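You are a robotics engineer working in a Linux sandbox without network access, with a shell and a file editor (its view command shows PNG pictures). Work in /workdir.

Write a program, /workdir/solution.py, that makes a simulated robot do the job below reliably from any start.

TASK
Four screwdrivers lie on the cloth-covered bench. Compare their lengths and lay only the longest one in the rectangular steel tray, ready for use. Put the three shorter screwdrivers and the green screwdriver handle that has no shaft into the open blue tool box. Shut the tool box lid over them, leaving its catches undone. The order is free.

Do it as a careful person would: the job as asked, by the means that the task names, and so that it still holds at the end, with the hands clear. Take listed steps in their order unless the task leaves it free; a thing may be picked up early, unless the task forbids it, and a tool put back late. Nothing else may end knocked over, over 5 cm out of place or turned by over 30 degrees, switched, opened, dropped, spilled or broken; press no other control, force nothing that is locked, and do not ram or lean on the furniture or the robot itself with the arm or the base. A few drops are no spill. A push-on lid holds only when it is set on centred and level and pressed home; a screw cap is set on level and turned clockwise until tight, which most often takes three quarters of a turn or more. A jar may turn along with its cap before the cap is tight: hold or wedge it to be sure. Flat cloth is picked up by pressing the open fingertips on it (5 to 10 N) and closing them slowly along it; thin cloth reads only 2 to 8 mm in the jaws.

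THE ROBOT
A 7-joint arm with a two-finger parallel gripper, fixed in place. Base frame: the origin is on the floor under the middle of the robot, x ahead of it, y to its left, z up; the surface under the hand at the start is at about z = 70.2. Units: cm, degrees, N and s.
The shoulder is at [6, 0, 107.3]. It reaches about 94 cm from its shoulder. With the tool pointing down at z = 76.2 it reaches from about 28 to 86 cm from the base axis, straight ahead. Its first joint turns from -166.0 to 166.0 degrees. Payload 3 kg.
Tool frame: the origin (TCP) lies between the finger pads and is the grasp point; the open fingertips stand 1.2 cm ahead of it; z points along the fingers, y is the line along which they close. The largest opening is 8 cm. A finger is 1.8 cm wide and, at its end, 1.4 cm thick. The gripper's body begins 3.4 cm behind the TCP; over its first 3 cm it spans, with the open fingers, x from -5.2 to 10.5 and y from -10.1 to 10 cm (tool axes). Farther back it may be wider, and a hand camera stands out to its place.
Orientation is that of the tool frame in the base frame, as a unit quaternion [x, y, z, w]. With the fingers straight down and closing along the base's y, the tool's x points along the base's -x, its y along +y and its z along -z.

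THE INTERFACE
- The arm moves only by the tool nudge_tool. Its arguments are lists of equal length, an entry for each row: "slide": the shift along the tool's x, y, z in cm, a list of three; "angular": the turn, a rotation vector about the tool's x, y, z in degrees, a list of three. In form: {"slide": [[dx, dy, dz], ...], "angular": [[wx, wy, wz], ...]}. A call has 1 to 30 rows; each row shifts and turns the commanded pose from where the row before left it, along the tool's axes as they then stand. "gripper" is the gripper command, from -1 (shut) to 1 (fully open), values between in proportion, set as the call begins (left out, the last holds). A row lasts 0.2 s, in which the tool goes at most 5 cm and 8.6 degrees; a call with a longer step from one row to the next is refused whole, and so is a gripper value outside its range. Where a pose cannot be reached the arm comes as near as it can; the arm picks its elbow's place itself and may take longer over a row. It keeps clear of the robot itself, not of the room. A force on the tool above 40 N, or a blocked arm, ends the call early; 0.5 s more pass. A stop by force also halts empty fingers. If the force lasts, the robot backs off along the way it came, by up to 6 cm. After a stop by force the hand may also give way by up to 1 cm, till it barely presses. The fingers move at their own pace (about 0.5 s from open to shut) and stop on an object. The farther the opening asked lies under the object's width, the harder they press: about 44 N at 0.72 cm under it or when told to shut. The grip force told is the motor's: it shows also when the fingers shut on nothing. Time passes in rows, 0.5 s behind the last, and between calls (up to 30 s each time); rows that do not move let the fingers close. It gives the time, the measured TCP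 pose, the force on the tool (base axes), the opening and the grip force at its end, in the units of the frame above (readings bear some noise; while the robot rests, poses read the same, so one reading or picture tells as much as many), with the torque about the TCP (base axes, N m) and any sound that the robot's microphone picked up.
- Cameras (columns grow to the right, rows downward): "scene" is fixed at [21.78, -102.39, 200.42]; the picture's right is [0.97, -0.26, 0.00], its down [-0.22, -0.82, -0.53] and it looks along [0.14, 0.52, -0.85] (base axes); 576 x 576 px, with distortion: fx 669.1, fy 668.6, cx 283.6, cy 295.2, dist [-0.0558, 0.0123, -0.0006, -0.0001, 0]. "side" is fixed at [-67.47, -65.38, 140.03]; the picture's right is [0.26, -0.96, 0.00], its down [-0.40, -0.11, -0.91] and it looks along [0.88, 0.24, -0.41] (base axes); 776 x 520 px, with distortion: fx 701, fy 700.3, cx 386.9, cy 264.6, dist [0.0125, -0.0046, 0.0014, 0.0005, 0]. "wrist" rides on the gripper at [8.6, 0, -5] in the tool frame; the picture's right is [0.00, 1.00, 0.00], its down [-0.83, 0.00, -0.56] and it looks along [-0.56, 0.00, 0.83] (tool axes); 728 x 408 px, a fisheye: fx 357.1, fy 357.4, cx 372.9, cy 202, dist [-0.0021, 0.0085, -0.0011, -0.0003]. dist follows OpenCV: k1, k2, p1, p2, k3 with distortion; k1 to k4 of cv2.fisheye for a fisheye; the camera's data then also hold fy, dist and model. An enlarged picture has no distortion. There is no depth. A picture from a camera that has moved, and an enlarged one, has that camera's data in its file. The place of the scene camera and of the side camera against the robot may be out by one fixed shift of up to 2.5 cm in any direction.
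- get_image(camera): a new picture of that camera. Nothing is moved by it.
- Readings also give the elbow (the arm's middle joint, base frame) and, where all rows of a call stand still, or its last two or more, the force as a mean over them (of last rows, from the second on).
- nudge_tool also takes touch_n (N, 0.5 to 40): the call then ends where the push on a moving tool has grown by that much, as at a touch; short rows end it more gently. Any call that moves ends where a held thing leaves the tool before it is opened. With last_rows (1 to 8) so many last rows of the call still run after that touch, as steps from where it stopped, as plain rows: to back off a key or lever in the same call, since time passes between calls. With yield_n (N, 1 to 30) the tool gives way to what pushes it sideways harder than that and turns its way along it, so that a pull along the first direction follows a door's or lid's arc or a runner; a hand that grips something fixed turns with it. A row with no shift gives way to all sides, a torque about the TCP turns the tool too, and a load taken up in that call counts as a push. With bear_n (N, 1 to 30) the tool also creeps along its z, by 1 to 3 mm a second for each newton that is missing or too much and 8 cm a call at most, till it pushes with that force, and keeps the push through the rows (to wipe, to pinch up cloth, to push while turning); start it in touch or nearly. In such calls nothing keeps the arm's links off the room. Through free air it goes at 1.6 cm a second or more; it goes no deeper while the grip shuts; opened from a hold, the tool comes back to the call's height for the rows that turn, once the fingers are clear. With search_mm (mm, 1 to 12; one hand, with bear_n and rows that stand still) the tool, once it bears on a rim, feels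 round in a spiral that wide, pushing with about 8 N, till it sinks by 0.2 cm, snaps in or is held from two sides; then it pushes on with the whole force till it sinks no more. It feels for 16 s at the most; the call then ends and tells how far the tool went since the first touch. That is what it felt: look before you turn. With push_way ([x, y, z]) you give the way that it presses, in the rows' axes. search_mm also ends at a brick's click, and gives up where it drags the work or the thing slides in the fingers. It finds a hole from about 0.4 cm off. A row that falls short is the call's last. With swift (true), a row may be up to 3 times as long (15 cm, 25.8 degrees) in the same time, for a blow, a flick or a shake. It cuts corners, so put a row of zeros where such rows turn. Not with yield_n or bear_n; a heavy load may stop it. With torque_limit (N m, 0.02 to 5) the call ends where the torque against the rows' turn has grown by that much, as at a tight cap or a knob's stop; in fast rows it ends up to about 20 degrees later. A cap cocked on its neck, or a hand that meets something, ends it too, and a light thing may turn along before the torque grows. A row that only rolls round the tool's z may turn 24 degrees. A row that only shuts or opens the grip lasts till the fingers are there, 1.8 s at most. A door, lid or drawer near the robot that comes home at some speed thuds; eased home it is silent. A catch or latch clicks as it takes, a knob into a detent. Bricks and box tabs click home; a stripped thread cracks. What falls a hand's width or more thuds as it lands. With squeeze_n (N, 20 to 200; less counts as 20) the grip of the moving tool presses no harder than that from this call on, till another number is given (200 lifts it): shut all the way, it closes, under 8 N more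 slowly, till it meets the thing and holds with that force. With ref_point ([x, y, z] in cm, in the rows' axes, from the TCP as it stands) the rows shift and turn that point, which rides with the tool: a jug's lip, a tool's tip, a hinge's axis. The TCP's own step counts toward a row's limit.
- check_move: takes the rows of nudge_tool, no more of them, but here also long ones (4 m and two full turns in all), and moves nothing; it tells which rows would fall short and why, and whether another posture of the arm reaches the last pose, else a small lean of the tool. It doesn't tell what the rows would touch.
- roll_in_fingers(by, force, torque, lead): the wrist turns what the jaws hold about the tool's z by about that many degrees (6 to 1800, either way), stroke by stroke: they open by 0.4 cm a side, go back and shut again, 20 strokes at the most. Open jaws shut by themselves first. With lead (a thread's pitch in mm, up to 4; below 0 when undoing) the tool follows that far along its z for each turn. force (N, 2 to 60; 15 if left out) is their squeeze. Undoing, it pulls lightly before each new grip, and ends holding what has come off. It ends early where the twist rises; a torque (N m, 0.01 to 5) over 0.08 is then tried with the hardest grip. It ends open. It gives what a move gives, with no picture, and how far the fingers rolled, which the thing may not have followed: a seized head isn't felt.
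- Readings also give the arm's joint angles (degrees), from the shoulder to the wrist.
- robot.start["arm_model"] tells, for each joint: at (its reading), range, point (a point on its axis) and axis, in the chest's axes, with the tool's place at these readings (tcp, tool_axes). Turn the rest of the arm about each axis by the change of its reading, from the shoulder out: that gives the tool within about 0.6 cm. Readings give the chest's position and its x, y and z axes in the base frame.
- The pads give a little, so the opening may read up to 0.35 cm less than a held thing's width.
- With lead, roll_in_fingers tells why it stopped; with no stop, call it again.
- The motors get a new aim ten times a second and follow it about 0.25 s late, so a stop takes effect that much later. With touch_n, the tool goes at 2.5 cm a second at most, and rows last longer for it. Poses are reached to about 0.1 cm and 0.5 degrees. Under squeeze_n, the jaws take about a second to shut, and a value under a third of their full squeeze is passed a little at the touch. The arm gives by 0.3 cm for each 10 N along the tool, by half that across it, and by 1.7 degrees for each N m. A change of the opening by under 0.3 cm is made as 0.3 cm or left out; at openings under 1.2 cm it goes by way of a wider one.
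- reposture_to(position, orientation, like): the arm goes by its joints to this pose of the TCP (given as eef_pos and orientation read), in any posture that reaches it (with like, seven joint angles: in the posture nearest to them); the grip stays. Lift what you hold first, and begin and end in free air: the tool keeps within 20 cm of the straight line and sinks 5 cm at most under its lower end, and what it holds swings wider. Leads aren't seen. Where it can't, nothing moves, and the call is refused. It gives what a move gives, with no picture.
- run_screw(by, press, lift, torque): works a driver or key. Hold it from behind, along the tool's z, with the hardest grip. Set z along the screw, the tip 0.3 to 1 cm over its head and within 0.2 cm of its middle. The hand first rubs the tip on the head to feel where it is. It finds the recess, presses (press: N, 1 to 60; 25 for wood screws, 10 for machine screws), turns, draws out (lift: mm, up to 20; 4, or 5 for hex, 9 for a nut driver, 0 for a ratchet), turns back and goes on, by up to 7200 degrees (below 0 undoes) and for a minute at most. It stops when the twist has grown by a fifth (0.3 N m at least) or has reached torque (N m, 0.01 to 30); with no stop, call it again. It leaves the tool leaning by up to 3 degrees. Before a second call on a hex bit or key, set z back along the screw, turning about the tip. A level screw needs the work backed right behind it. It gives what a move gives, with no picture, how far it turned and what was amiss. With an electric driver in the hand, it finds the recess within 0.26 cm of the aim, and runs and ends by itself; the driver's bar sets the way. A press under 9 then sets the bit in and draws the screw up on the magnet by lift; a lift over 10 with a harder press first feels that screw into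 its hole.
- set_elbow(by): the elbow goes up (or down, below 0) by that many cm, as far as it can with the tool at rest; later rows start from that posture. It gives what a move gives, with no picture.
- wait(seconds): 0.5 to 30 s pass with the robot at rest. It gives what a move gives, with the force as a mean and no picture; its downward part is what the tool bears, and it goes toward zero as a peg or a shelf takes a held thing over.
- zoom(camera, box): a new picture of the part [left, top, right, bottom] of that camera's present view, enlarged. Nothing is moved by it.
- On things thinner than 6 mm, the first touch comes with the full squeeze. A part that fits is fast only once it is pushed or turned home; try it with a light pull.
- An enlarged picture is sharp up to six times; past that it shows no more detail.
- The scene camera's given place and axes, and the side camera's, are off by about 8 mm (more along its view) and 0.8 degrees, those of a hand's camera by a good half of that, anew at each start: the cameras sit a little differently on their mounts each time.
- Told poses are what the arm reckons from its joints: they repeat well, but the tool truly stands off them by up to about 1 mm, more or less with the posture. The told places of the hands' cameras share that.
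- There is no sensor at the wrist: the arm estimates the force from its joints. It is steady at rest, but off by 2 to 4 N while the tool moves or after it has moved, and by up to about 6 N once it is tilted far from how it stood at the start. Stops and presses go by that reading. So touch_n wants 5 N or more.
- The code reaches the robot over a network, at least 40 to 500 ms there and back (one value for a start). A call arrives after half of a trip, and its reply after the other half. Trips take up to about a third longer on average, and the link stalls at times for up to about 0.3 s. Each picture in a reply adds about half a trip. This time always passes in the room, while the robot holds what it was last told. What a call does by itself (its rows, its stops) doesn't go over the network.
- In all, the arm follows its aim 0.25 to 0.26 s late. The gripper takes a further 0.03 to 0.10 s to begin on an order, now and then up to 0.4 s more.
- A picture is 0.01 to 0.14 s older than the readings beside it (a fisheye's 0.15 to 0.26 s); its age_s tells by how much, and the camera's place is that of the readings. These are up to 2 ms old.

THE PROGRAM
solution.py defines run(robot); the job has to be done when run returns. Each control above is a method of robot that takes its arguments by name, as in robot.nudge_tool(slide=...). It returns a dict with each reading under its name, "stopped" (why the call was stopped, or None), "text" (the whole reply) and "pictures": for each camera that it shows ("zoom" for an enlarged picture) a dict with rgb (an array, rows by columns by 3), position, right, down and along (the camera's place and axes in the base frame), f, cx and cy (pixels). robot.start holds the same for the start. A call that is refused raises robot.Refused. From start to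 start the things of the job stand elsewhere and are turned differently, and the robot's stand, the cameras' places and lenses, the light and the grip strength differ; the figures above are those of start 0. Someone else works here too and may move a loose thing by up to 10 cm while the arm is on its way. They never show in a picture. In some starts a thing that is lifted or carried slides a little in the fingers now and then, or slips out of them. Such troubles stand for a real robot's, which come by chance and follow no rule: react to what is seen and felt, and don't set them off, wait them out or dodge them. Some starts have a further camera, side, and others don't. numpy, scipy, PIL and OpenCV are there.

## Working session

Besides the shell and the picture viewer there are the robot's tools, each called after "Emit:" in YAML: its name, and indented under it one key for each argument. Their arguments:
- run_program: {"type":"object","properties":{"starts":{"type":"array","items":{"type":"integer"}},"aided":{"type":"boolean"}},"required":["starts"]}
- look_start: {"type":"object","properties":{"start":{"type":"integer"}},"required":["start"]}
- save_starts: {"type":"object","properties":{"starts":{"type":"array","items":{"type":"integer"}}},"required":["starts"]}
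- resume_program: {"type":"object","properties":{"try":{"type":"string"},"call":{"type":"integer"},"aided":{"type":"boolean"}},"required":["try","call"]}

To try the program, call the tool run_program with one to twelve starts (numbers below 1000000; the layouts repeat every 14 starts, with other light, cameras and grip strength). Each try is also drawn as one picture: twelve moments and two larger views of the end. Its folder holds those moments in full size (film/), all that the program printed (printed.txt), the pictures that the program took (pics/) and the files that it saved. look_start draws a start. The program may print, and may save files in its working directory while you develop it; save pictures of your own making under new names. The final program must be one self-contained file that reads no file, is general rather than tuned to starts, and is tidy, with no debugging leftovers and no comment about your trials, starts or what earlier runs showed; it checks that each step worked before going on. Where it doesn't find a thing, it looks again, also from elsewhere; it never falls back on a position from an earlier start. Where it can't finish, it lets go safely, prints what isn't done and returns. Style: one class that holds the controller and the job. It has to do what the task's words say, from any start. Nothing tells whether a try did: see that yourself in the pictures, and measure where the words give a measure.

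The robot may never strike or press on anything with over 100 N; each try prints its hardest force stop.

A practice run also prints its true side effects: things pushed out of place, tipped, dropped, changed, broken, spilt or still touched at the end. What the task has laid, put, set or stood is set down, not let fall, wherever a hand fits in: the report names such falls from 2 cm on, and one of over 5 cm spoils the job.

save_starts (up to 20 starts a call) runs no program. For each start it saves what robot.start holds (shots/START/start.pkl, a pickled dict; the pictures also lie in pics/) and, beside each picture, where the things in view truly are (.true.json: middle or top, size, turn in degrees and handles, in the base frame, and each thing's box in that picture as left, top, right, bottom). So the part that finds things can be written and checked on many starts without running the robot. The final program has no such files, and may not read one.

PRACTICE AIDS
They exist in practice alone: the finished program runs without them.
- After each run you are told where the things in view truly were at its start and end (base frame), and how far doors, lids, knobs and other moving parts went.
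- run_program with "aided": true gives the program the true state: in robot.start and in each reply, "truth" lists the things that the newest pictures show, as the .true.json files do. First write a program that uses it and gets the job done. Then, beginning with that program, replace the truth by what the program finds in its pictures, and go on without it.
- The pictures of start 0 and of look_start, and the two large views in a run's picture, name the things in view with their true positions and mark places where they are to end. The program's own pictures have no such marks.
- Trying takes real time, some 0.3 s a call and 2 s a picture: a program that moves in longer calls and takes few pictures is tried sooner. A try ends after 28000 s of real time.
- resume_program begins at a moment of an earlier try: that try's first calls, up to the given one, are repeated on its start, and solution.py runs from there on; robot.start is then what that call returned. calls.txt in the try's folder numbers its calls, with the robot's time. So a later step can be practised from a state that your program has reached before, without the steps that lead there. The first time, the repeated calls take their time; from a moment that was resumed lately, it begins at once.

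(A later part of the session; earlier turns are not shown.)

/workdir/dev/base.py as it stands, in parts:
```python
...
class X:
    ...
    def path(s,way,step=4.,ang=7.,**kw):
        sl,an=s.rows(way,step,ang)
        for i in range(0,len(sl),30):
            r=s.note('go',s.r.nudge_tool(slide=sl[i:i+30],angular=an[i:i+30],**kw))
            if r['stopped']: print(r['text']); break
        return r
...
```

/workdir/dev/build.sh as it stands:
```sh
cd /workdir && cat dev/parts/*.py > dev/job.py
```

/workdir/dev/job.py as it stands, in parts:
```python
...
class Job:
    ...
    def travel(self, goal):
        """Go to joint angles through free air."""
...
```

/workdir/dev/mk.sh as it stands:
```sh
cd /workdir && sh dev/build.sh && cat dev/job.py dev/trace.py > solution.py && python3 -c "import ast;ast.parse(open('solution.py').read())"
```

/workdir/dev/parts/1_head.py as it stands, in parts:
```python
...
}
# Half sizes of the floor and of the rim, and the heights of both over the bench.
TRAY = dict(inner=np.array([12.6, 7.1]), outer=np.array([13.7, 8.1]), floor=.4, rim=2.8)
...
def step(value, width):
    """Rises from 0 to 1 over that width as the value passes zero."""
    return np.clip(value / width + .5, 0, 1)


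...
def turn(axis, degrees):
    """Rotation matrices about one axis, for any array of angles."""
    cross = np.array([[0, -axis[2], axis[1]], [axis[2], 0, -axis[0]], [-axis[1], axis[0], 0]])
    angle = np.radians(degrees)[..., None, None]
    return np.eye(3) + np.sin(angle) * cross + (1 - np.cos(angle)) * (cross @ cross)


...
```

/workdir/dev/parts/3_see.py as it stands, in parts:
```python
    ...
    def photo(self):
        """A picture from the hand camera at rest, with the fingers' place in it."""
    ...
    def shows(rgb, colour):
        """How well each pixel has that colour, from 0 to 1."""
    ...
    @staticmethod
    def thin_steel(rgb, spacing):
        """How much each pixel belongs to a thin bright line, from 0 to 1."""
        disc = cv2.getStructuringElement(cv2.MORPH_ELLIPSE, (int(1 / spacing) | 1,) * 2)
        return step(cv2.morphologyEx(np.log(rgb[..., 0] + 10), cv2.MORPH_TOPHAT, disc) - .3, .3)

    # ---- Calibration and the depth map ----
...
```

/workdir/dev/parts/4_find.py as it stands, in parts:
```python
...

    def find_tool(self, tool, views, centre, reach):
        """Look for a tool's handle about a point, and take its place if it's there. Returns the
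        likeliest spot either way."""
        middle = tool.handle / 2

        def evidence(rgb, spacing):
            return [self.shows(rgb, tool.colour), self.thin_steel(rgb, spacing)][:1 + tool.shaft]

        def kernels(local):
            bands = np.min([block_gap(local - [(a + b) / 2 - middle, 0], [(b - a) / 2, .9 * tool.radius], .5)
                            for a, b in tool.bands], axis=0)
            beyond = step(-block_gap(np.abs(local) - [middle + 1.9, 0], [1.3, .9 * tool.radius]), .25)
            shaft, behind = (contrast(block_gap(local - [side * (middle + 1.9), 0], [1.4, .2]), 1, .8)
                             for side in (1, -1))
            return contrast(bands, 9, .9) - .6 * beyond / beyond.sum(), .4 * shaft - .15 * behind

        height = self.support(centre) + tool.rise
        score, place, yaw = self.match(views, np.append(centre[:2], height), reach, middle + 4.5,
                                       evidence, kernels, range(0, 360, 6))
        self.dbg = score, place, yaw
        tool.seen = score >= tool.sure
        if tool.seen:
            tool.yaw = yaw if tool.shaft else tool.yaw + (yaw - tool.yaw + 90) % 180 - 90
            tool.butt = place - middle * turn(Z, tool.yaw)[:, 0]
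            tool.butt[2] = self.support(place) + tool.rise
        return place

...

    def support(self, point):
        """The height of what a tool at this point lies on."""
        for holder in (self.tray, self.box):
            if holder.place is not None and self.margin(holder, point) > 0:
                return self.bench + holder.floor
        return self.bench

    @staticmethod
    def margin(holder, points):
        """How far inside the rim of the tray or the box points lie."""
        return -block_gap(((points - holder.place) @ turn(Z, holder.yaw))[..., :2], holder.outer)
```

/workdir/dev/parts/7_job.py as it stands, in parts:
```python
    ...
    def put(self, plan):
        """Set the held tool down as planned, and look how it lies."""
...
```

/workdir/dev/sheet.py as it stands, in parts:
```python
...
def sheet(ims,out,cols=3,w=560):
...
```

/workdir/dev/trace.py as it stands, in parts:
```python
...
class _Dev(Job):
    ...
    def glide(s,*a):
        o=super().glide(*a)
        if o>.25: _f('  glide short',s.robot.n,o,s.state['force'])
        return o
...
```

```bash
cd /workdir && cat dev/parts/6_move.py dev/parts/7_job.py dev/trace.py; cat dev/fake.py dev/sheet.py
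```

```text
    # ---- Moving ----

    @property
    def tcp(self):
        return np.array(self.state['eef_pos'])

    @property
    def axes(self):
        return Rotation.from_quat(self.state['orientation']).as_matrix()

    def tip(self):
        return self.gripping(self.state['gripper_width'], self.held)

    def command(self, control, **arguments):
        """Run one control and return why it stopped, if it did. A load that is gone is an error."""
        try:
            self.state = control(**arguments)
        except self.robot.Refused as refusal:
            raise RuntimeError(f'a move was refused ({refusal})') from None
        if self.held and self.state['gripper_width'] < self.held.tool.rise:
            tool, self.held = self.held.tool, None
            tool.butt = np.append(self.tcp[:2], self.bench + tool.rise)
            raise RuntimeError('it slipped out of the fingers')
        return self.state['stopped']

    def set_fingers(self, opening, squeeze=200):
        self.command(self.robot.nudge_tool, slide=[[0, 0, 0]], angular=[[0, 0, 0]],
                     gripper=float(np.clip(opening / 4 - 1, -1, 1)), squeeze_n=squeeze)
        self.command(self.robot.wait, seconds=.5)
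        return self.state['gripper_width']

    def travel(self, goal):
        """Go to joint angles through free air."""
        way = self.plan_way(goal)
        for first, second in zip(way, way[1:]):
            pieces = int(np.ceil(over(np.abs(second - first) / ([45] * 6 + [150]), .005).max()))
            for joints in np.linspace(first, second, pieces + 1)[1:]:
                tcp, axes = self.forward(joints)[:2]
                stopped = self.command(self.robot.reposture_to, position=tcp.tolist(), like=joints.tolist(),
                                       orientation=Rotation.from_matrix(axes).as_quat().tolist())
                if stopped:
                    raise RuntimeError(f'the arm was stopped on its way ({stopped})')

    def glide(self, points, axes, touch, stride=1.5):
        """Move the TCP along straight lines till it's at the last point or feels a push of touch
        newtons. Returns how far it ends from that point."""
        at, facing = self.tcp, self.axes
        slides, turns = [], []
        for point, wanted in zip(points, np.broadcast_to(axes, (len(points), 3, 3))):
            twist = Rotation.from_matrix(facing.T @ wanted).as_rotvec(degrees=True)
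            rows = int(max(np.linalg.norm(point - at) / stride, np.linalg.norm(twist) / 5)) + 1
            for _ in range(rows):
                slides.append(((point - at) @ facing / rows).tolist())
                turns.append((twist / rows).tolist())
                facing = facing @ Rotation.from_rotvec(twist / rows, degrees=True).as_matrix()
            at = point
        for first in range(0, len(slides), 30):
            if self.command(self.robot.nudge_tool, slide=slides[first:first + 30],
                            angular=turns[first:first + 30], touch_n=touch):
                break
        return np.linalg.norm(self.tcp - at)

    def lookout(self, bearing, radius, height, outward, spin=0):
        """A picture from high over the bench, with the camera turned outward from straight down."""
        axes = aim(bearing + spin + 180, CAMERA_PITCH - outward)
        place = np.append(self.shoulder[:2], self.bench + height) + radius * turn(Z, bearing)[:, 0]
        self.travel(self.inverse(place - axes @ CAMERA, axes, 0.)[0])
        return self.photo()

    def look_at(self, point, distance, bearing):
        self.travel(self.plan_look(point, distance, bearing))
        return self.photo()

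    def bearing(self, point):
        return np.degrees(np.arctan2(*(point - self.shoulder)[1::-1]))

    # ---- Looking about ----

    def sweep(self, bearings):
        """A near and a far row of pictures round the robot, and the middle and reach of what they show."""
        near = [self.lookout(bearing, 40, 48, 10) for bearing in bearings]
        far = [self.lookout(bearing, 47, 52, 36) for bearing in reversed(bearings)][::-1]
        sides = 90 * np.sin(np.radians([bearings[0] - 15, bearings[-1] + 5]))
        return near, far, np.array([54, sides.mean(), self.bench]), (42, np.ptp(sides) / 2)

    def survey(self):
        """Calibrate, map the room and find all things of the job."""
        self.set_fingers(0)
        spun = [self.lookout(-40, 34, 42, 10, 45), self.lookout(-40, 40, 38, 0, -50)]
        for bearings in SWEEPS:
            near, far, centre, reach = self.sweep(bearings)
            self.calibrate(spun + near[1::2] + far[2::3])
            self.map_room([*zip(near, near[1:]), *zip(far, far[1:])])
            if self.find_box(near + far, centre + 10 * X, np.add(reach, 12)) and self.find_tray(near + far, centre, reach):
                break
        else:
            raise RuntimeError('the tool box or the tray is not to be seen')
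        spots = [self.find_tool(tool, near + far, centre, reach) for tool in self.tools]
        for tool in self.tools:
            if tool.seen and tool.shaft:
                tool.length = self.measure(tool, near + far)
        self.map_clutter()
        for tool, spot in zip(self.tools, spots):
            if not tool.seen or tool.shaft and tool.length < 1.4 * tool.handle:
                self.seek(tool, spot)

    def inspect(self, tool, spot):
        """Look for a tool about a spot, from three sides."""
        self.update_field()
        views = [self.look_at(spot, 34, self.bearing(spot) + side) for side in (180, 60, -60)]
        found = self.find_tool(tool, views, spot, 16)
        if tool.seen and tool.shaft and self.support(found) == self.bench:
            tool.length = max(tool.length, self.measure(tool, views))
        return tool.seen

    def seek(self, tool, spot):
        """Find a tool again: about a spot, in the box and the tray, then all over the bench."""
        if any(self.inspect(tool, place) for place in (spot, self.box.place, self.tray.place)):
            return
        for bearings in SWEEPS:
            near, far, centre, reach = self.sweep(bearings)
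            if self.inspect(tool, self.find_tool(tool, near + far, centre, reach)):
                return
        raise LookupError(f'the {tool.colour} tool is not to be seen')

    def check_box(self):
        """Take the box's place and its lid's angle anew."""
        box = self.box
        self.update_field()
        views = [self.lookout(self.bearing(box.place) + side, 47, 50, 36) for side in (-16, 0, 16)]
        pose = self.fit_box(views, box.place + 14 * Z,
                            [(*box.place[:2], box.yaw, angle) for angle in (box.lid, 0, 50, 100)])
        if pose is None:
            raise RuntimeError('the tool box is not to be seen')
        box.place, box.yaw, box.lid = np.append(pose[:2], self.bench), *pose[2:]

    @staticmethod
    def middle(tool):
        return tool.butt + tool.handle / 2 * turn(Z, tool.yaw)[:, 0]

    def at_home(self, tool):
        """Whether a tool was last seen lying wholly inside the tray or box that it belongs in."""
        ends = tool.butt + np.outer([0, tool.length], turn(Z, tool.yaw)[:, 0])
        return tool.seen and self.margin(tool.home, ends).min() > (.6 if tool.home is self.tray else -.2)

    # ---- The job ----

    def plan(self, tool):
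        self.update_field(without=tool)
        plan = self.plan_transfer(tool, tool.slot, self.held)
        if plan.cost > COST_LIMIT:
            raise RuntimeError('the hand has no room')
        return plan

    def pick(self, tool):
        """Go over a tool, make sure of its place, and lift it. Returns the plan for it."""
        for _ in range(4):
            plan = self.plan(tool)
            hover = self.plan_hover(plan.grip, plan.pick)
            self.set_fingers(plan.pick.opening)
            self.travel(hover.joints)
            middle, yaw = self.middle(tool), tool.yaw
            self.find_tool(tool, [self.photo()], middle, 12)
            if not tool.seen:
                raise RuntimeError('it is not where it was')
            if np.linalg.norm(self.middle(tool) - middle) < 1.2 and abs((tool.yaw - yaw + 180) % 360 - 180) < 14:
                break
        else:
            raise RuntimeError('its place is unsure')
        pick = self.rate_pick(plan.grip, *plan.pick.choice)
        tool.seen = False
        reached = self.glide([pick.near, pick.tcp], pick.axes, 9) < .4
        if reached and 2 * tool.rise - .6 < self.set_fingers(0) < 2 * tool.radius + .35:
            self.held = plan.grip
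        else:
            self.set_fingers(pick.opening)
        self.glide([pick.near, hover.tcp], pick.axes, 20)
        if not self.held:
            raise RuntimeError('the fingers missed it')
        return plan

    def put(self, plan):
        """Set the held tool down as planned, and look how it lies."""
        tool, put = plan.grip.tool, plan.put
        hover = self.plan_hover(plan.grip, put)
        self.travel(hover.joints)
        if self.glide([put.near, put.tcp], put.axes, 9) < 1.5:
            self.held = None
            self.set_fingers(put.opening)
        self.glide([put.near, hover.tcp], put.axes, 20)
        if self.held:
            raise RuntimeError('it met something on the way down')
        tool.butt, tool.yaw = put.butt, np.degrees(np.arctan2(*put.tool_axes[1::-1, 0]))
        self.find_tool(tool, [self.photo()], self.middle(tool), 5)

    def stow(self, tool):
        """Bring a tool to where it belongs, starting over after any mishap."""
        for _ in range(6):
            try:
                if not self.held and not tool.seen:
                    self.seek(tool, self.middle(tool))
                if self.at_home(tool):
                    return
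                self.put(self.plan(tool) if self.held else self.pick(tool))
            except RuntimeError as trouble:
                print(f'The {tool.colour} tool: {trouble}.')
        if self.held:
            raise RuntimeError(f'the {tool.colour} tool could not be set down')

    def check_stowed(self):
        """Look into the tray and the box, and return the tools that aren't lying there."""
        self.update_field()
        for holder in (self.tray, self.box):
            views = [self.look_at(holder.place, 34, self.bearing(holder.place) + side) for side in (90, -90)]
            if holder is self.tray:
                self.find_tray(views, holder.place, 12)
            for tool in self.tools:
                if tool.home is holder:
                    self.find_tool(tool, views, holder.place, 18)
        return [tool for tool in self.tools if not self.at_home(tool)]

    def shut_lid(self):
        """Pinch a keeper, lead the lid down and let go, till the lid is seen to be shut."""
        for _ in range(4):
            try:
                self.check_box()
                if self.box.lid < 4:
                    return True
                self.update_field(lid=False)
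                plan = self.plan_lid()
                if plan.cost > COST_LIMIT:
                    raise RuntimeError('the hand has no room')
                self.update_field()
                self.set_fingers(KEEPER_WIDTH + 2)
                self.travel(plan.start)
                reached = self.glide(plan.tcp[:1], plan.axes[:1], 9) < .4
                if reached and abs(self.set_fingers(0, 20) - KEEPER_WIDTH) < .5:
                    self.glide(plan.tcp[1:], plan.axes[1:], 15)
                    self.box.lid = 0.
                self.set_fingers(KEEPER_WIDTH + 2)
                self.glide([self.tcp - 6 * self.axes[:, 2]], self.axes, 20)
            except RuntimeError as trouble:
                print(f'The lid: {trouble}.')
        return False

    def work(self):
        self.survey()
        longest = max((tool for tool in self.tools if tool.shaft), key=lambda tool: tool.length)
        rest = sorted((tool for tool in self.tools if tool is not longest), key=lambda tool: tool.radius)
        longest.home = self.tray
        for tool, slot in zip(rest, SLOTS):
            tool.home, tool.slot = self.box, slot * np.sign(turn(Z, self.box.yaw)[1, 0])
        left = [longest, *rest]
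        for _ in range(3):
            for tool in left:
                self.stow(tool)
            left = self.check_stowed()
            if not left:
                break
        else:
            raise RuntimeError('a tool does not lie where it belongs')
        if not self.shut_lid():
            raise RuntimeError('the lid would not shut')

    def run(self):
        try:
            self.work()
        except (RuntimeError, LookupError) as trouble:
            print(f'Not done: {trouble}.')


def run(robot):
    Job(robot).run()


import time as _time
_NAMES={'yellow':'large screwdriver','brown':'thin screwdriver','red':'short screwdriver','green':'screwdriver handle','blue':'stubby screwdriver'}
def _r(x): return np.round(np.float64(x),2).tolist() if isinstance(x,(float,np.floating,np.ndarray)) else x
def _f(*a): print(*[_r(x) for x in a])
def _ang(R): return np.array([np.degrees(np.arctan2(R[1,0],R[0,0])),np.degrees(np.arcsin(R[2,0])),np.degrees(np.arctan2(-R[2,1],-R[2,2]))]).round()
class _Spy:
    def __init__(s,r): s._r=r; s.start=r.start; s.Refused=r.Refused; s.n=0; s.T={}
    def __getattr__(s,k):
        def g(**kw):
            s.n+=1; o=getattr(s._r,k)(**kw)
            for t in o.get('truth') or []:
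                old=s.T.get(t['name']); s.T[t['name']]=t
                if old and 'centre' in t and np.linalg.norm(np.subtract(old['centre'],t['centre']))>.25: _f('      T',s.n,t['name'],old['centre'],'->',t['centre'],t.get('yaw',t.get('now')),t.get('tilt',''))
            if o.get('stopped'): _f('   STOP',s.n,k,o['stopped'],o['eef_pos'],o['force'],o['gripper_width'])
            for line in o.get('text','').split('\n'):
                if 'sound' in line.lower() or 'heard' in line.lower(): _f('   SOUND',s.n,line)
            return o
        return g
class _Dev(Job):
    def find_tool(s,tool,views,c,reach):
        o=super().find_tool(tool,views,c,reach); t=s.robot.T.get(_NAMES[tool.colour]); e=''
        if t:
            R=turn(Z,float(t['yaw'])); e=(((o-t['centre'])@R+[t['size'][0]/2-tool.handle/2,0,0]).round(1).tolist(),round((s.dbg[2]-t['yaw']+180)%360-180))
        _f('  find',s.robot.n,tool.colour,len(views),s.dbg[0],o[:2],s.dbg[2],e); return o
    def measure(s,tool,views):
        o=super().measure(tool,views); _f('  length',tool.colour,o); return o
    def find_tray(s,*a):
        o=super().find_tray(*a); _f('  tray',s.robot.n,*s.dbg); return o
    def fit_box(s,*a):
        o=super().fit_box(*a); _f('  box',s.robot.n,o,s.dbg[1] if o is not None else '',[(float(d[0]),float(d[2])) for d in s.dbg[0][:1]] if o is not None else ''); return o
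    def plan_transfer(s,tool,*a):
        p=super().plan_transfer(tool,*a); gq=s.gaps(s.body(p.put.joints,s.gripping(p.put.opening,p.grip)))
        _f('  plan',s.robot.n,tool.colour,s.dbg,'pick',*((np.array(p.pick.choice).round(),_ang(p.pick.axes)) if hasattr(p,'pick') else ()),'put',p.put.tcp.round(1),_ang(p.put.axes),'fall',p.put.fall,'gap',gq.min(),int(gq.argmin())); return p
    def plan_lid(s):
        p=super().plan_lid(); _f('  lidplan',s.robot.n,s.dbg,p.end,p.tcp[0],_ang(p.axes[0]),_ang(p.axes[-1])); return p
    def plan_way(s,g):
        o=super().plan_way(g)
        if s.dbg[3]<1.5: _f('  tight way',s.robot.n,*s.dbg)
        return o
    def glide(s,*a):
        o=super().glide(*a)
        if o>.25: _f('  glide short',s.robot.n,o,s.state['force'])
        return o
    def set_fingers(s,w,*a):
        o=super().set_fingers(w,*a)
        if w==0: _f('  shut',s.robot.n,o,s.state['grip_force'],s.state['force'])
        return o
def run(robot):
    t=_time.time(); j=_Dev(_Spy(robot)); j.run(); _f('end',j.robot.n,j.state['t'],_time.time()-t,j.mount,j.bench)
import sys,pickle,glob,time,os; sys.path.insert(0,'/workdir/dev')
os.system('sh /workdir/dev/build.sh')
import numpy as np,cv2
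from scipy.spatial.transform import Rotation as Rot
from job import *
from sheet import sheet
if not hasattr(Job,'tcp'):
    Job.tcp=property(lambda s:np.array(s.state['eef_pos'])); Job.axes=property(lambda s:Rot.from_quat(s.state['orientation']).as_matrix())
    Job.fingers=staticmethod(lambda w:np.vstack([(FINGER+[0,w/2,0,0])*[1,s,1,1] for s in (1,-1)]))
NAMES={'yellow':'large screwdriver','brown':'thin screwdriver','red':'short screwdriver','green':'screwdriver handle','blue':'stubby screwdriver'}
class Fake:
    Refused=ValueError
    def __init__(s,run):
        s.L=pickle.load(open(run+'/log.pkl','rb')); s.T=s.L.pop(); s.i=0
        s.start=pickle.load(open('/workdir/shots/%d/start.pkl'%(int(run.split('start')[1])%14),'rb')); s.start['pictures']['wrist']=s.L[0]['pic']
    def wait(s,seconds):
        l=s.L[s.i]; return {'eef_pos':l['p'],'orientation':Rot.from_matrix(l['R']).as_quat(),'gripper_width':0 if s.i<21 else 8,'joint angles':l['q']}
    def get_image(s,camera):
        s.i+=1; return {'pictures':{'wrist':s.L[s.i-1]['pic']}}
def load(run,cal=True):
    r=Fake(run); j=Job(r); V=[j.photo() for _ in r.L]
    if cal: j.calibrate([V[i] for i in (0,1,3,5,7,12,14)])
    return j,V,r.T
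RUNS=sorted(glob.glob('/workdir/runs/008_*'))
def saved(n):
    d,T=pickle.load(open('/tmp/job%s.pkl'%n,'rb')); j=Job.__new__(Job); j.__dict__.update(d); return j,T
def f(*a): print(*[np.round(np.float64(x),1).tolist() if isinstance(x,(float,np.floating,np.ndarray)) else x for x in a],flush=True)
def ang(R):
    yaw=np.degrees(np.arctan2(R[1,0],R[0,0])); return np.array([yaw,np.degrees(np.arcsin(R[2,0])),np.degrees(np.arctan2(-R[2,1],-R[2,2]))])
import sys,pickle,cv2,numpy as np
def sheet(ims,out,cols=3,w=560):
    ims=[cv2.resize(i,(w,int(i.shape[0]*w/i.shape[1])),interpolation=cv2.INTER_AREA if i.shape[1]>w else cv2.INTER_CUBIC) for i in ims]
    rows=[]
    for k in range(0,len(ims),cols):
        g=ims[k:k+cols]; h=max(i.shape[0] for i in g)
        g=[np.pad(i,((0,h-i.shape[0]),(0,0),(0,0))) for i in g]
        g+= [np.zeros_like(g[0])]*(cols-len(g))
        rows.append(np.hstack(g))
    cv2.imwrite(out,np.vstack(rows))
if __name__=='__main__':
    L=pickle.load(open(sys.argv[1]+'/log.pkl','rb'))
    idx=eval(sys.argv[2]) if len(sys.argv)>2 else range(len(L))
    ims=[]
    for i in idx:
        im=L[i]['pic']['rgb'][:,:,::-1].copy(); cv2.putText(im,f"{i} {L[i]['tag']}",(5,22),0,.7,(0,255,255),2); ims.append(im)
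    sheet(ims,'dev/s.png',int(sys.argv[3]) if len(sys.argv)>3 else 3,int(sys.argv[4]) if len(sys.argv)>4 else 560)
```

```bash
cd /workdir && grep -v '^      T' runs/009_start28/printed.txt | cut -c1-250 | head -70; ls runs/009_start28 runs/009_start28/pics | head -150 | tr '\n' ' '
```

```text
  shut 2 0.0 19.7 [0.0, 0.1, -0.1]
  box 56 [84.1, 1.45, 270.14, 93.98] 6 [(8.0, 0.12)]
  tray 56 0.77 [61.08, -30.18, 73.0] 92.0
  find 56 yellow 16 1.1 [29.17, -23.93] 270.0 ([-0.0, 0.2, 0.4], -1)
  find 56 brown 16 0.93 [46.5, -56.92] 154.0 ([0.6, -0.1, 0.4], -1)
  find 56 red 16 1.14 [37.92, -19.83] 44.0 ([0.0, -0.0, 0.4], 1)
  find 56 green 16 0.79 [30.25, -60.93] 149.0 ([0.3, 0.2, 0.4], 179)
  find 56 blue 16 0.41 [41.0, -72.51] 112.0 ([-0.3, -0.1, 0.5], -3)
  length yellow 23.0
  length brown 13.5
  length red 11.1
  find 66 blue 3 0.95 [40.92, -72.43] 114.0 ([-0.2, -0.1, 0.1], -1)
  length blue 8.0
  plan 66 yellow [0.5, 0.5, 0.5, 0.7] pick [-0.0, -0.0, 1.0] [90.0, 1.0, 0.0] put [64.1, -36.4, 72.3] [-64.0, 1.0, -0.0] fall 0.0 gap 1.35 46
  find 75 yellow 1 1.09 [29.25, -24.67] 271.0 ([0.7, 0.2, -0.0], 0)
  shut 78 2.8 25.5 [-0.9, -0.1, 1.9]
  find 89 yellow 1 0.84 [63.73, -35.7] 295.0 ([0.6, -0.0, -0.0], 179)
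  plan 89 yellow [11.3, 11.4, 11.6, 11.4] pick [-2.0, -0.0, -3.0] [-65.0, -1.0, -2.0] put [58.3, -24.5, 72.4] [-64.0, -1.0, -1.0] fall 0.01 gap 1.57 42
  find 96 yellow 1 0.82 [63.73, -35.7] 295.0 ([0.6, -0.0, -0.0], 179)
  shut 99 2.8 24.8 [0.9, -1.1, 1.3]
   STOP 102 nudge_tool stopped in row 9: the force on the tool changed by as much as was asked; the commanded pose now lies on the row's line, as far along as the tool got [58.3, -24.44, 72.89] [-0.7, -0.1, 1.3] 2.8
  glide short 102 0.54 [-0.7, -0.1, 1.3]
  find 107 yellow 1 0.92 [57.93, -23.74] 117.0 ([1.6, -0.0, -1.1], 0)
  plan 107 yellow [5.7, 5.6, 5.7, 5.6] pick [0.0, 0.0, -0.0] [-63.0, 0.0, -0.0] put [58.4, -36.6, 72.3] [-112.0, 0.0, -0.0] fall 0.0 gap 1.31 42
  find 112 yellow 1 0.97 [58.08, -24.07] 117.0 ([1.3, -0.0, -1.1], 0)
  shut 115 2.83 24.7 [-0.6, -1.8, 0.8]
  find 124 yellow 1 0.83 [58.52, -36.36] 67.0 ([0.6, -0.1, -0.0], 0)
  plan 124 brown [15.9, 25.6, 15.2, 7.1] pick [0.0, 0.0, 17.0] [-26.0, 5.0, -0.0] put [79.7, 6.6, 72.8] [-168.0, 8.0, -11.0] fall 0.39 gap 1.36 33
  find 130 brown 1 0.88 [46.83, -57.25] 155.0 ([0.1, 0.1, 0.0], 0)
  shut 133 1.44 25.1 [0.8, -1.3, 2.3]
  find 144 brown 1 0.63 [81.09, 6.85] 20.0 ([0.5, -0.0, 0.0], 1)
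  find 153 brown 3 0.51 [80.98, 6.59] 199.0 ([0.3, -0.2, 0.0], -180)
  find 162 brown 3 0.49 [68.77, 5.12] 184.0 ([-11.7, 2.4, 0.0], 165)
  find 172 brown 3 0.61 [65.83, -42.93] 190.0 ([-30.1, -42.1, 0.0], 171)
  find 221 brown 16 0.48 [31.91, -69.19] 67.0 ([-70.7, -55.9, 0.0], 48)
  find 230 brown 3 0.43 [31.33, -71.43] 70.0 ([-72.0, -57.8, -0.4], 51)
  find 308 brown 26 0.54 [51.16, -81.39] 1.0 ([-56.5, -73.7, -0.4], -18)
  find 319 brown 3 0.49 [51.24, -82.06] 1.0 ([-56.6, -74.4, -0.4], -18)
Not done: the brown tool is not to be seen.
end 319 633.6 787.06 [0.08, 0.12, -0.09, -0.3, 0.2, -0.29] 70.2
runs/009_start28: calls.txt film film.png pics printed.txt solution.py  runs/009_start28/pics: 000_scene.json 000_scene.png 000_side.json 000_side.png 000_wrist.json 000_wrist.png 006_wrist.json 006_wrist.png 010_wrist.json 010_wrist.png 013_wrist.json 013_wrist.png 017_wrist.json 017_wrist.png 021_wrist.json 021_wrist.png 024_wrist.json 024_wrist.png 028_wrist.json 028_wrist.png 032_wrist.json 032_wrist.png 035_wrist.json 035_wrist.png 039_wrist.json 039_wrist.png 043_wrist.json 043_wrist.png 046_wrist.json 046_wrist.png 050_wrist.json 050_wrist.png 054_wrist.json 054_wrist.png 057_wrist.json 057_wrist.png 061_wrist.json 061_wrist.png 065_wrist.json 065_wrist.png 068_wrist.json 068_wrist.png 073_wrist.json 073_wrist.png 077_wrist.json 077_wrist.png 080_wrist.json 080_wrist.png 091_wrist.json 091_wrist.png 109_wrist.json 109_wrist.png 117_wrist.json 117_wrist.png 130_wrist.json 130_wrist.png 136_wrist.json 136_wrist.png 150_wrist.json 150_wrist.png 157_wrist.json 157_wrist.png 173_wrist.json 173_wrist.png 177_wrist.json 177_wrist.png 180_wrist.json 180_wrist.png 183_wrist.json 183_wrist.png 186_wrist.json 186_wrist.png 190_wrist.json 190_wrist.png 193_wrist.json 193_wrist.png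 197_wrist.json 197_wrist.png 200_wrist.json 200_wrist.png 203_wrist.json 203_wrist.png 208_wrist.json 208_wrist.png 211_wrist.json 211_wrist.png 214_wrist.json 214_wrist.png 217_wrist.json 217_wrist.png 221_wrist.json 221_wrist.png 224_wrist.json 224_wrist.png 227_wrist.json 227_wrist.png 230_wrist.json 230_wrist.png 233_wrist.json 233_wrist.png 236_wrist.json 236_wrist.png 240_wrist.json 240_wrist.png 243_wrist.json 243_wrist.png 246_wrist.json 246_wrist.png 249_wrist.json 249_wrist.png 252_wrist.json 252_wrist.png 256_wrist.json 256_wrist.png 259_wrist.json 259_wrist.png 262_wrist.json 262_wrist.png 265_wrist.json 265_wrist.png 268_wrist.json 268_wrist.png 272_wrist.json 272_wrist.png 275_wrist.json 275_wrist.png 278_wrist.json 278_wrist.png 281_wrist.json 281_wrist.png 284_wrist.json 284_wrist.png 287_wrist.json 287_wrist.png 291_wrist.json 291_wrist.png 294_wrist.json 294_wrist.png 297_wrist.json 297_wrist.png 300_wrist.json 
```

```bash
cd /workdir && head -100 runs/009_start28/calls.txt | tail -42 | cut -c1-150; cat > dev/pv.py <<'E'
import sys,glob,cv2; sys.path.insert(0,'/workdir/dev')
from sheet import sheet
run=glob.glob('/workdir/runs/'+sys.argv[1]+'*')[0]
ims=[]
for n in sys.argv[2].split(','):
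    f=glob.glob(run+'/pics/%03d_*.png'%int(n))[0]
    im=cv2.imread(f); cv2.putText(im,n,(5,22),0,.7,(0,255,255),2); ims.append(im)
sheet(ims,'/workdir/dev/s.png',int(sys.argv[3]) if len(sys.argv)>3 else 2,int(sys.argv[4]) if len(sys.argv)>4 else 728)
E
grep -n get_image runs/009_start28/calls.txt | sed -n 17,34p | cut -c1-120
```

```text
59 114.6 s wait
60 115.1 s get_image
61 117.9 s reposture_to
62 119.4 s wait
63 119.8 s get_image
64 122.2 s reposture_to
65 123.6 s wait
66 124.1 s get_image
67 135.9 s nudge_tool
68 137.4 s wait
69 139.5 s reposture_to
70 141.5 s reposture_to
71 144.1 s reposture_to
72 145.8 s reposture_to
73 148.6 s reposture_to
74 150.0 s wait
75 150.5 s get_image
76 157.2 s nudge_tool
77 158.5 s nudge_tool
78 159.9 s wait
79 165.6 s nudge_tool
80 168.0 s reposture_to
81 171.4 s reposture_to
82 174.7 s reposture_to
83 176.5 s reposture_to
84 182.0 s nudge_tool
85 183.3 s nudge_tool
86 184.7 s wait
87 190.2 s nudge_tool
88 191.7 s wait
89 192.0 s get_image
90 204.2 s nudge_tool
91 205.6 s wait
92 207.6 s reposture_to
93 208.9 s reposture_to
94 210.7 s reposture_to
95 212.1 s wait
96 212.5 s get_image
97 218.3 s nudge_tool
98 219.6 s nudge_tool
99 221.0 s wait
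100 226.0 s nudge_tool
53:53 74.3 s get_image
56:56 78.5 s get_image
60:60 115.1 s get_image
63:63 119.8 s get_image
66:66 124.1 s get_image
75:75 150.5 s get_image
89:89 192.0 s get_image
96:96 212.5 s get_image
107:107 244.4 s get_image
112:112 261.4 s get_image
124:124 297.9 s get_image
130:130 318.4 s get_image
144:144 360.6 s get_image
147:147 366.0 s get_image
150:150 370.8 s get_image
153:153 374.9 s get_image
156:156 380.0 s get_image
159:159 384.5 s get_image
```

```bash
cd /workdir && cat > dev/pv.py <<'E'
import sys,glob,cv2; sys.path.insert(0,'/workdir/dev')
from sheet import sheet
def pics(run):
    calls=[int(l.split()[0]) for l in open(run+'/calls.txt') if 'get_image' in l]
    fs=sorted(f for f in glob.glob(run+'/pics/*.png') if '/000_' not in f)
    return dict(zip(calls,fs))
if __name__=='__main__':
    run=glob.glob('/workdir/runs/'+sys.argv[1]+'*')[0]; P=pics(run)
    ims=[]
    for n in sys.argv[2].split(','):
        im=cv2.imread(P[int(n)]); cv2.putText(im,n,(5,22),0,.7,(0,255,255),2); ims.append(im)
    sheet(ims,'/workdir/dev/s.png',int(sys.argv[3]) if len(sys.argv)>3 else 2,int(sys.argv[4]) if len(sys.argv)>4 else 728)
E
grep -c get_image runs/009_start28/calls.txt; ls runs/009_start28/pics/*.png | wc -l; python3 dev/pv.py 009 75,89,107,144,147,150
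```

```text
86
89
```

View /workdir/dev/s.png

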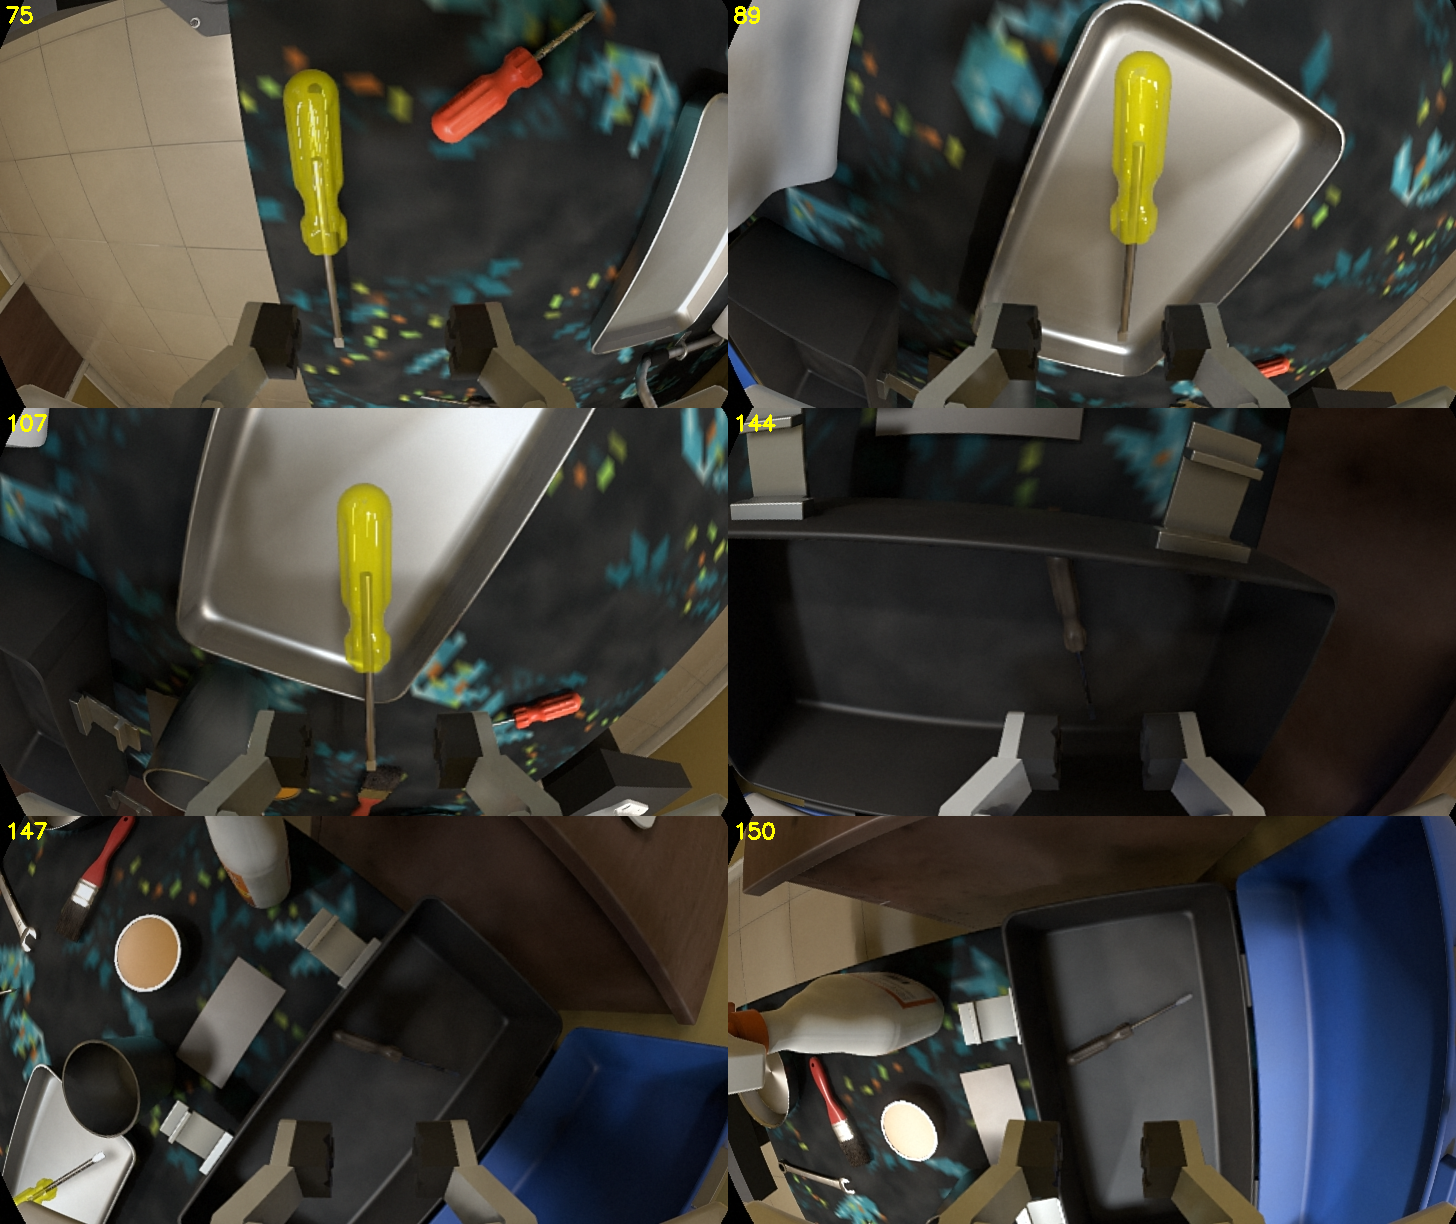

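```bash
cd /workdir && python3 - <<'E'
import re
def sub(path,a,b):
    s=open(path).read(); assert s.count(a)==1,(path,a,s.count(a)); open(path,'w').write(s.replace(a,b))
sub('dev/parts/3_see.py','''    def thin_steel(rgb, spacing):
        """How much each pixel belongs to a thin bright line, from 0 to 1."""
        disc = cv2.getStructuringElement(cv2.MORPH_ELLIPSE, (int(1 / spacing) | 1,) * 2)
        return step(cv2.morphologyEx(np.log(rgb[..., 0] + 10), cv2.MORPH_TOPHAT, disc) - .3, .3)
''','''    def thin_steel(rgb, spacing, dark=False):
        """How much each pixel belongs to a thin bright (or dark) line, from 0 to 1."""
        disc = cv2.getStructuringElement(cv2.MORPH_ELLIPSE, (int(1 / spacing) | 1,) * 2)
        lines = cv2.morphologyEx(np.log(rgb[..., 0] + 10), cv2.MORPH_BLACKHAT if dark else cv2.MORPH_TOPHAT, disc)
        return step(lines - .3, .3)
''')
sub('dev/parts/4_find.py','''    def find_tool(self, tool, views, centre, reach):
        """Look for a tool's handle about a point, and take its place if it's there. Returns the
        likeliest spot either way."""
        middle = tool.handle / 2

        def evidence(rgb, spacing):
            return [self.shows(rgb, tool.colour), self.thin_steel(rgb, spacing)][:1 + tool.shaft]
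''','''    def find_tool(self, tool, views, centre, reach, swing=180):
        """Look for a tool's handle about a point, turned by up to swing from how it last lay, and
        take its place if it's there. Returns the likeliest spot either way."""
        middle = tool.handle / 2
        holder = self.holder_at(centre) if np.max(reach) < 20 else None

        def evidence(rgb, spacing):
            colour = self.shows(rgb * (BOX_SHADE if holder is self.box else 1), tool.colour)
            return [colour, self.thin_steel(rgb, spacing, dark=holder is self.tray)][:1 + tool.shaft]
''')
sub('dev/parts/4_find.py','''evidence, kernels, range(0, 360, 6))
        self.dbg = score, place, yaw
        tool.seen = score >= tool.sure
''','''evidence, kernels, tool.yaw + np.arange(-swing, swing, 6))
        self.dbg = score, place, yaw
        tool.seen = score >= (SURE_IN_BOX if self.holder_at(place) is self.box else tool.sure)
''')
sub('dev/parts/4_find.py','''    def support(self, point):
        """The height of what a tool at this point lies on."""
        for holder in (self.tray, self.box):
            if holder.place is not None and self.margin(holder, point) > 0:
                return self.bench + holder.floor
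        return self.bench
''','''    def holder_at(self, point):
        return next((holder for holder in (self.tray, self.box) if self.margin(holder, point) > 0), None)

    def support(self, point):
        """The height of what a tool at this point lies on."""
        holder = self.holder_at(point)
        return self.bench + (holder.floor if holder else 0)
''')
sub('dev/parts/1_head.py','''# Half sizes of the floor''','''# In the box's shade a picture is brightened, and less counts as found.
BOX_SHADE = 1.6
SURE_IN_BOX = .3
# Half sizes of the floor''')
sub('dev/parts/7_job.py','''        ends = tool.butt + np.outer([0, tool.length], turn(Z, tool.yaw)[:, 0])
        return tool.seen and self.margin(tool.home, ends).min() > (.6 if tool.home is self.tray else -.2)
''','''        span = [0, tool.length] if tool.home is self.tray else [tool.handle / 2]
        return tool.seen and self.margin(tool.home, tool.butt + np.outer(span, turn(Z, tool.yaw)[:, 0])).min() > .4
''')
sub('dev/parts/7_job.py','''self.find_tool(tool, [self.photo()], self.middle(tool), 5)''','''self.find_tool(tool, [self.photo()], self.middle(tool), 5, 36)''')
sub('dev/parts/7_job.py','''self.find_tool(tool, views, holder.place, 18)''','''self.find_tool(tool, views, self.middle(tool), 8, 48)''')
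sub('dev/parts/7_job.py','''        self.travel(hover.joints)
        if self.glide([put.near''','''        self.travel(hover.joints)
        self.photo()
        if self.glide([put.near''')
sub('dev/trace.py','''            for t in o.get('truth') or []:
''','''            names=[t['name'] for t in o.get('truth') or []]
            for t in o.get('truth') or []:
                if names.count(t['name'])>1 or t['name'] in ('nut','studded bracket','washer'): continue
''')
sub('dev/trace.py','''    def find_tool(s,tool,views,c,reach):
        o=super().find_tool(tool,views,c,reach);''','''    def find_tool(s,tool,views,c,reach,*a):
        o=super().find_tool(tool,views,c,reach,*a);''')
E
grep '^      T' runs/009_start28/printed.txt | grep -v 'nut\|studded\|washer' | cut -c1-200 | head -20; sh dev/mk.sh
```

```text
      T 79 large screwdriver [29.2, -29.9, 71.5] -> [32.2, -29.4, 82.7] -89.0 1
      T 80 large screwdriver [32.2, -29.4, 82.7] -> [32.2, -29.4, 95.6] -89.0 1
      T 81 large screwdriver [32.2, -29.4, 95.6] -> [51.2, -27.4, 92.7] 13.0 1
      T 82 large screwdriver [51.2, -27.4, 92.7] -> [55.3, -25.2, 83.0] 116.0 0
      T 83 large screwdriver [55.3, -25.2, 83.0] -> [63.1, -29.7, 83.0] 116.0 1
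      T 84 large screwdriver [63.1, -29.7, 83.0] -> [61.4, -31.0, 71.9] 116.0 0
      T 100 large screwdriver [61.3, -31.0, 71.9] -> [64.6, -31.4, 81.0] 116.0 1
      T 101 large screwdriver [64.6, -31.4, 81.0] -> [56.8, -22.2, 83.5] 117.0 1
      T 102 large screwdriver [56.8, -22.2, 83.5] -> [56.0, -20.1, 73.0] 117.0 7
      T 116 large screwdriver [55.9, -20.1, 73.0] -> [55.9, -19.7, 85.0] 117.0 6
      T 117 large screwdriver [55.9, -19.7, 85.0] -> [44.0, -20.1, 84.9] 68.0 6
      T 118 large screwdriver [44.0, -20.1, 84.9] -> [60.4, -31.6, 84.8] 67.0 6
      T 119 large screwdriver [60.4, -31.6, 84.8] -> [60.4, -31.6, 73.0] 68.0 6
      T 120 large screwdriver [60.4, -31.6, 73.0] -> [60.5, -31.5, 71.9] 67.0 0
      T 134 thin screwdriver [43.8, -55.9, 70.9] -> [42.1, -54.1, 82.2] 155.0 0
      T 135 thin screwdriver [42.1, -54.1, 82.2] -> [30.4, -37.8, 82.3] 155.0 0
      T 136 thin screwdriver [30.4, -37.8, 82.3] -> [58.5, -21.5, 86.7] 81.0 9
      T 137 thin screwdriver [58.5, -21.5, 86.7] -> [74.6, 6.4, 91.8] 11.0 11
      T 138 thin screwdriver [74.6, 6.4, 91.8] -> [83.6, 7.1, 83.8] 11.0 11
      T 139 thin screwdriver [83.6, 7.1, 83.8] -> [83.8, 7.5, 71.7] 11.0 11
```

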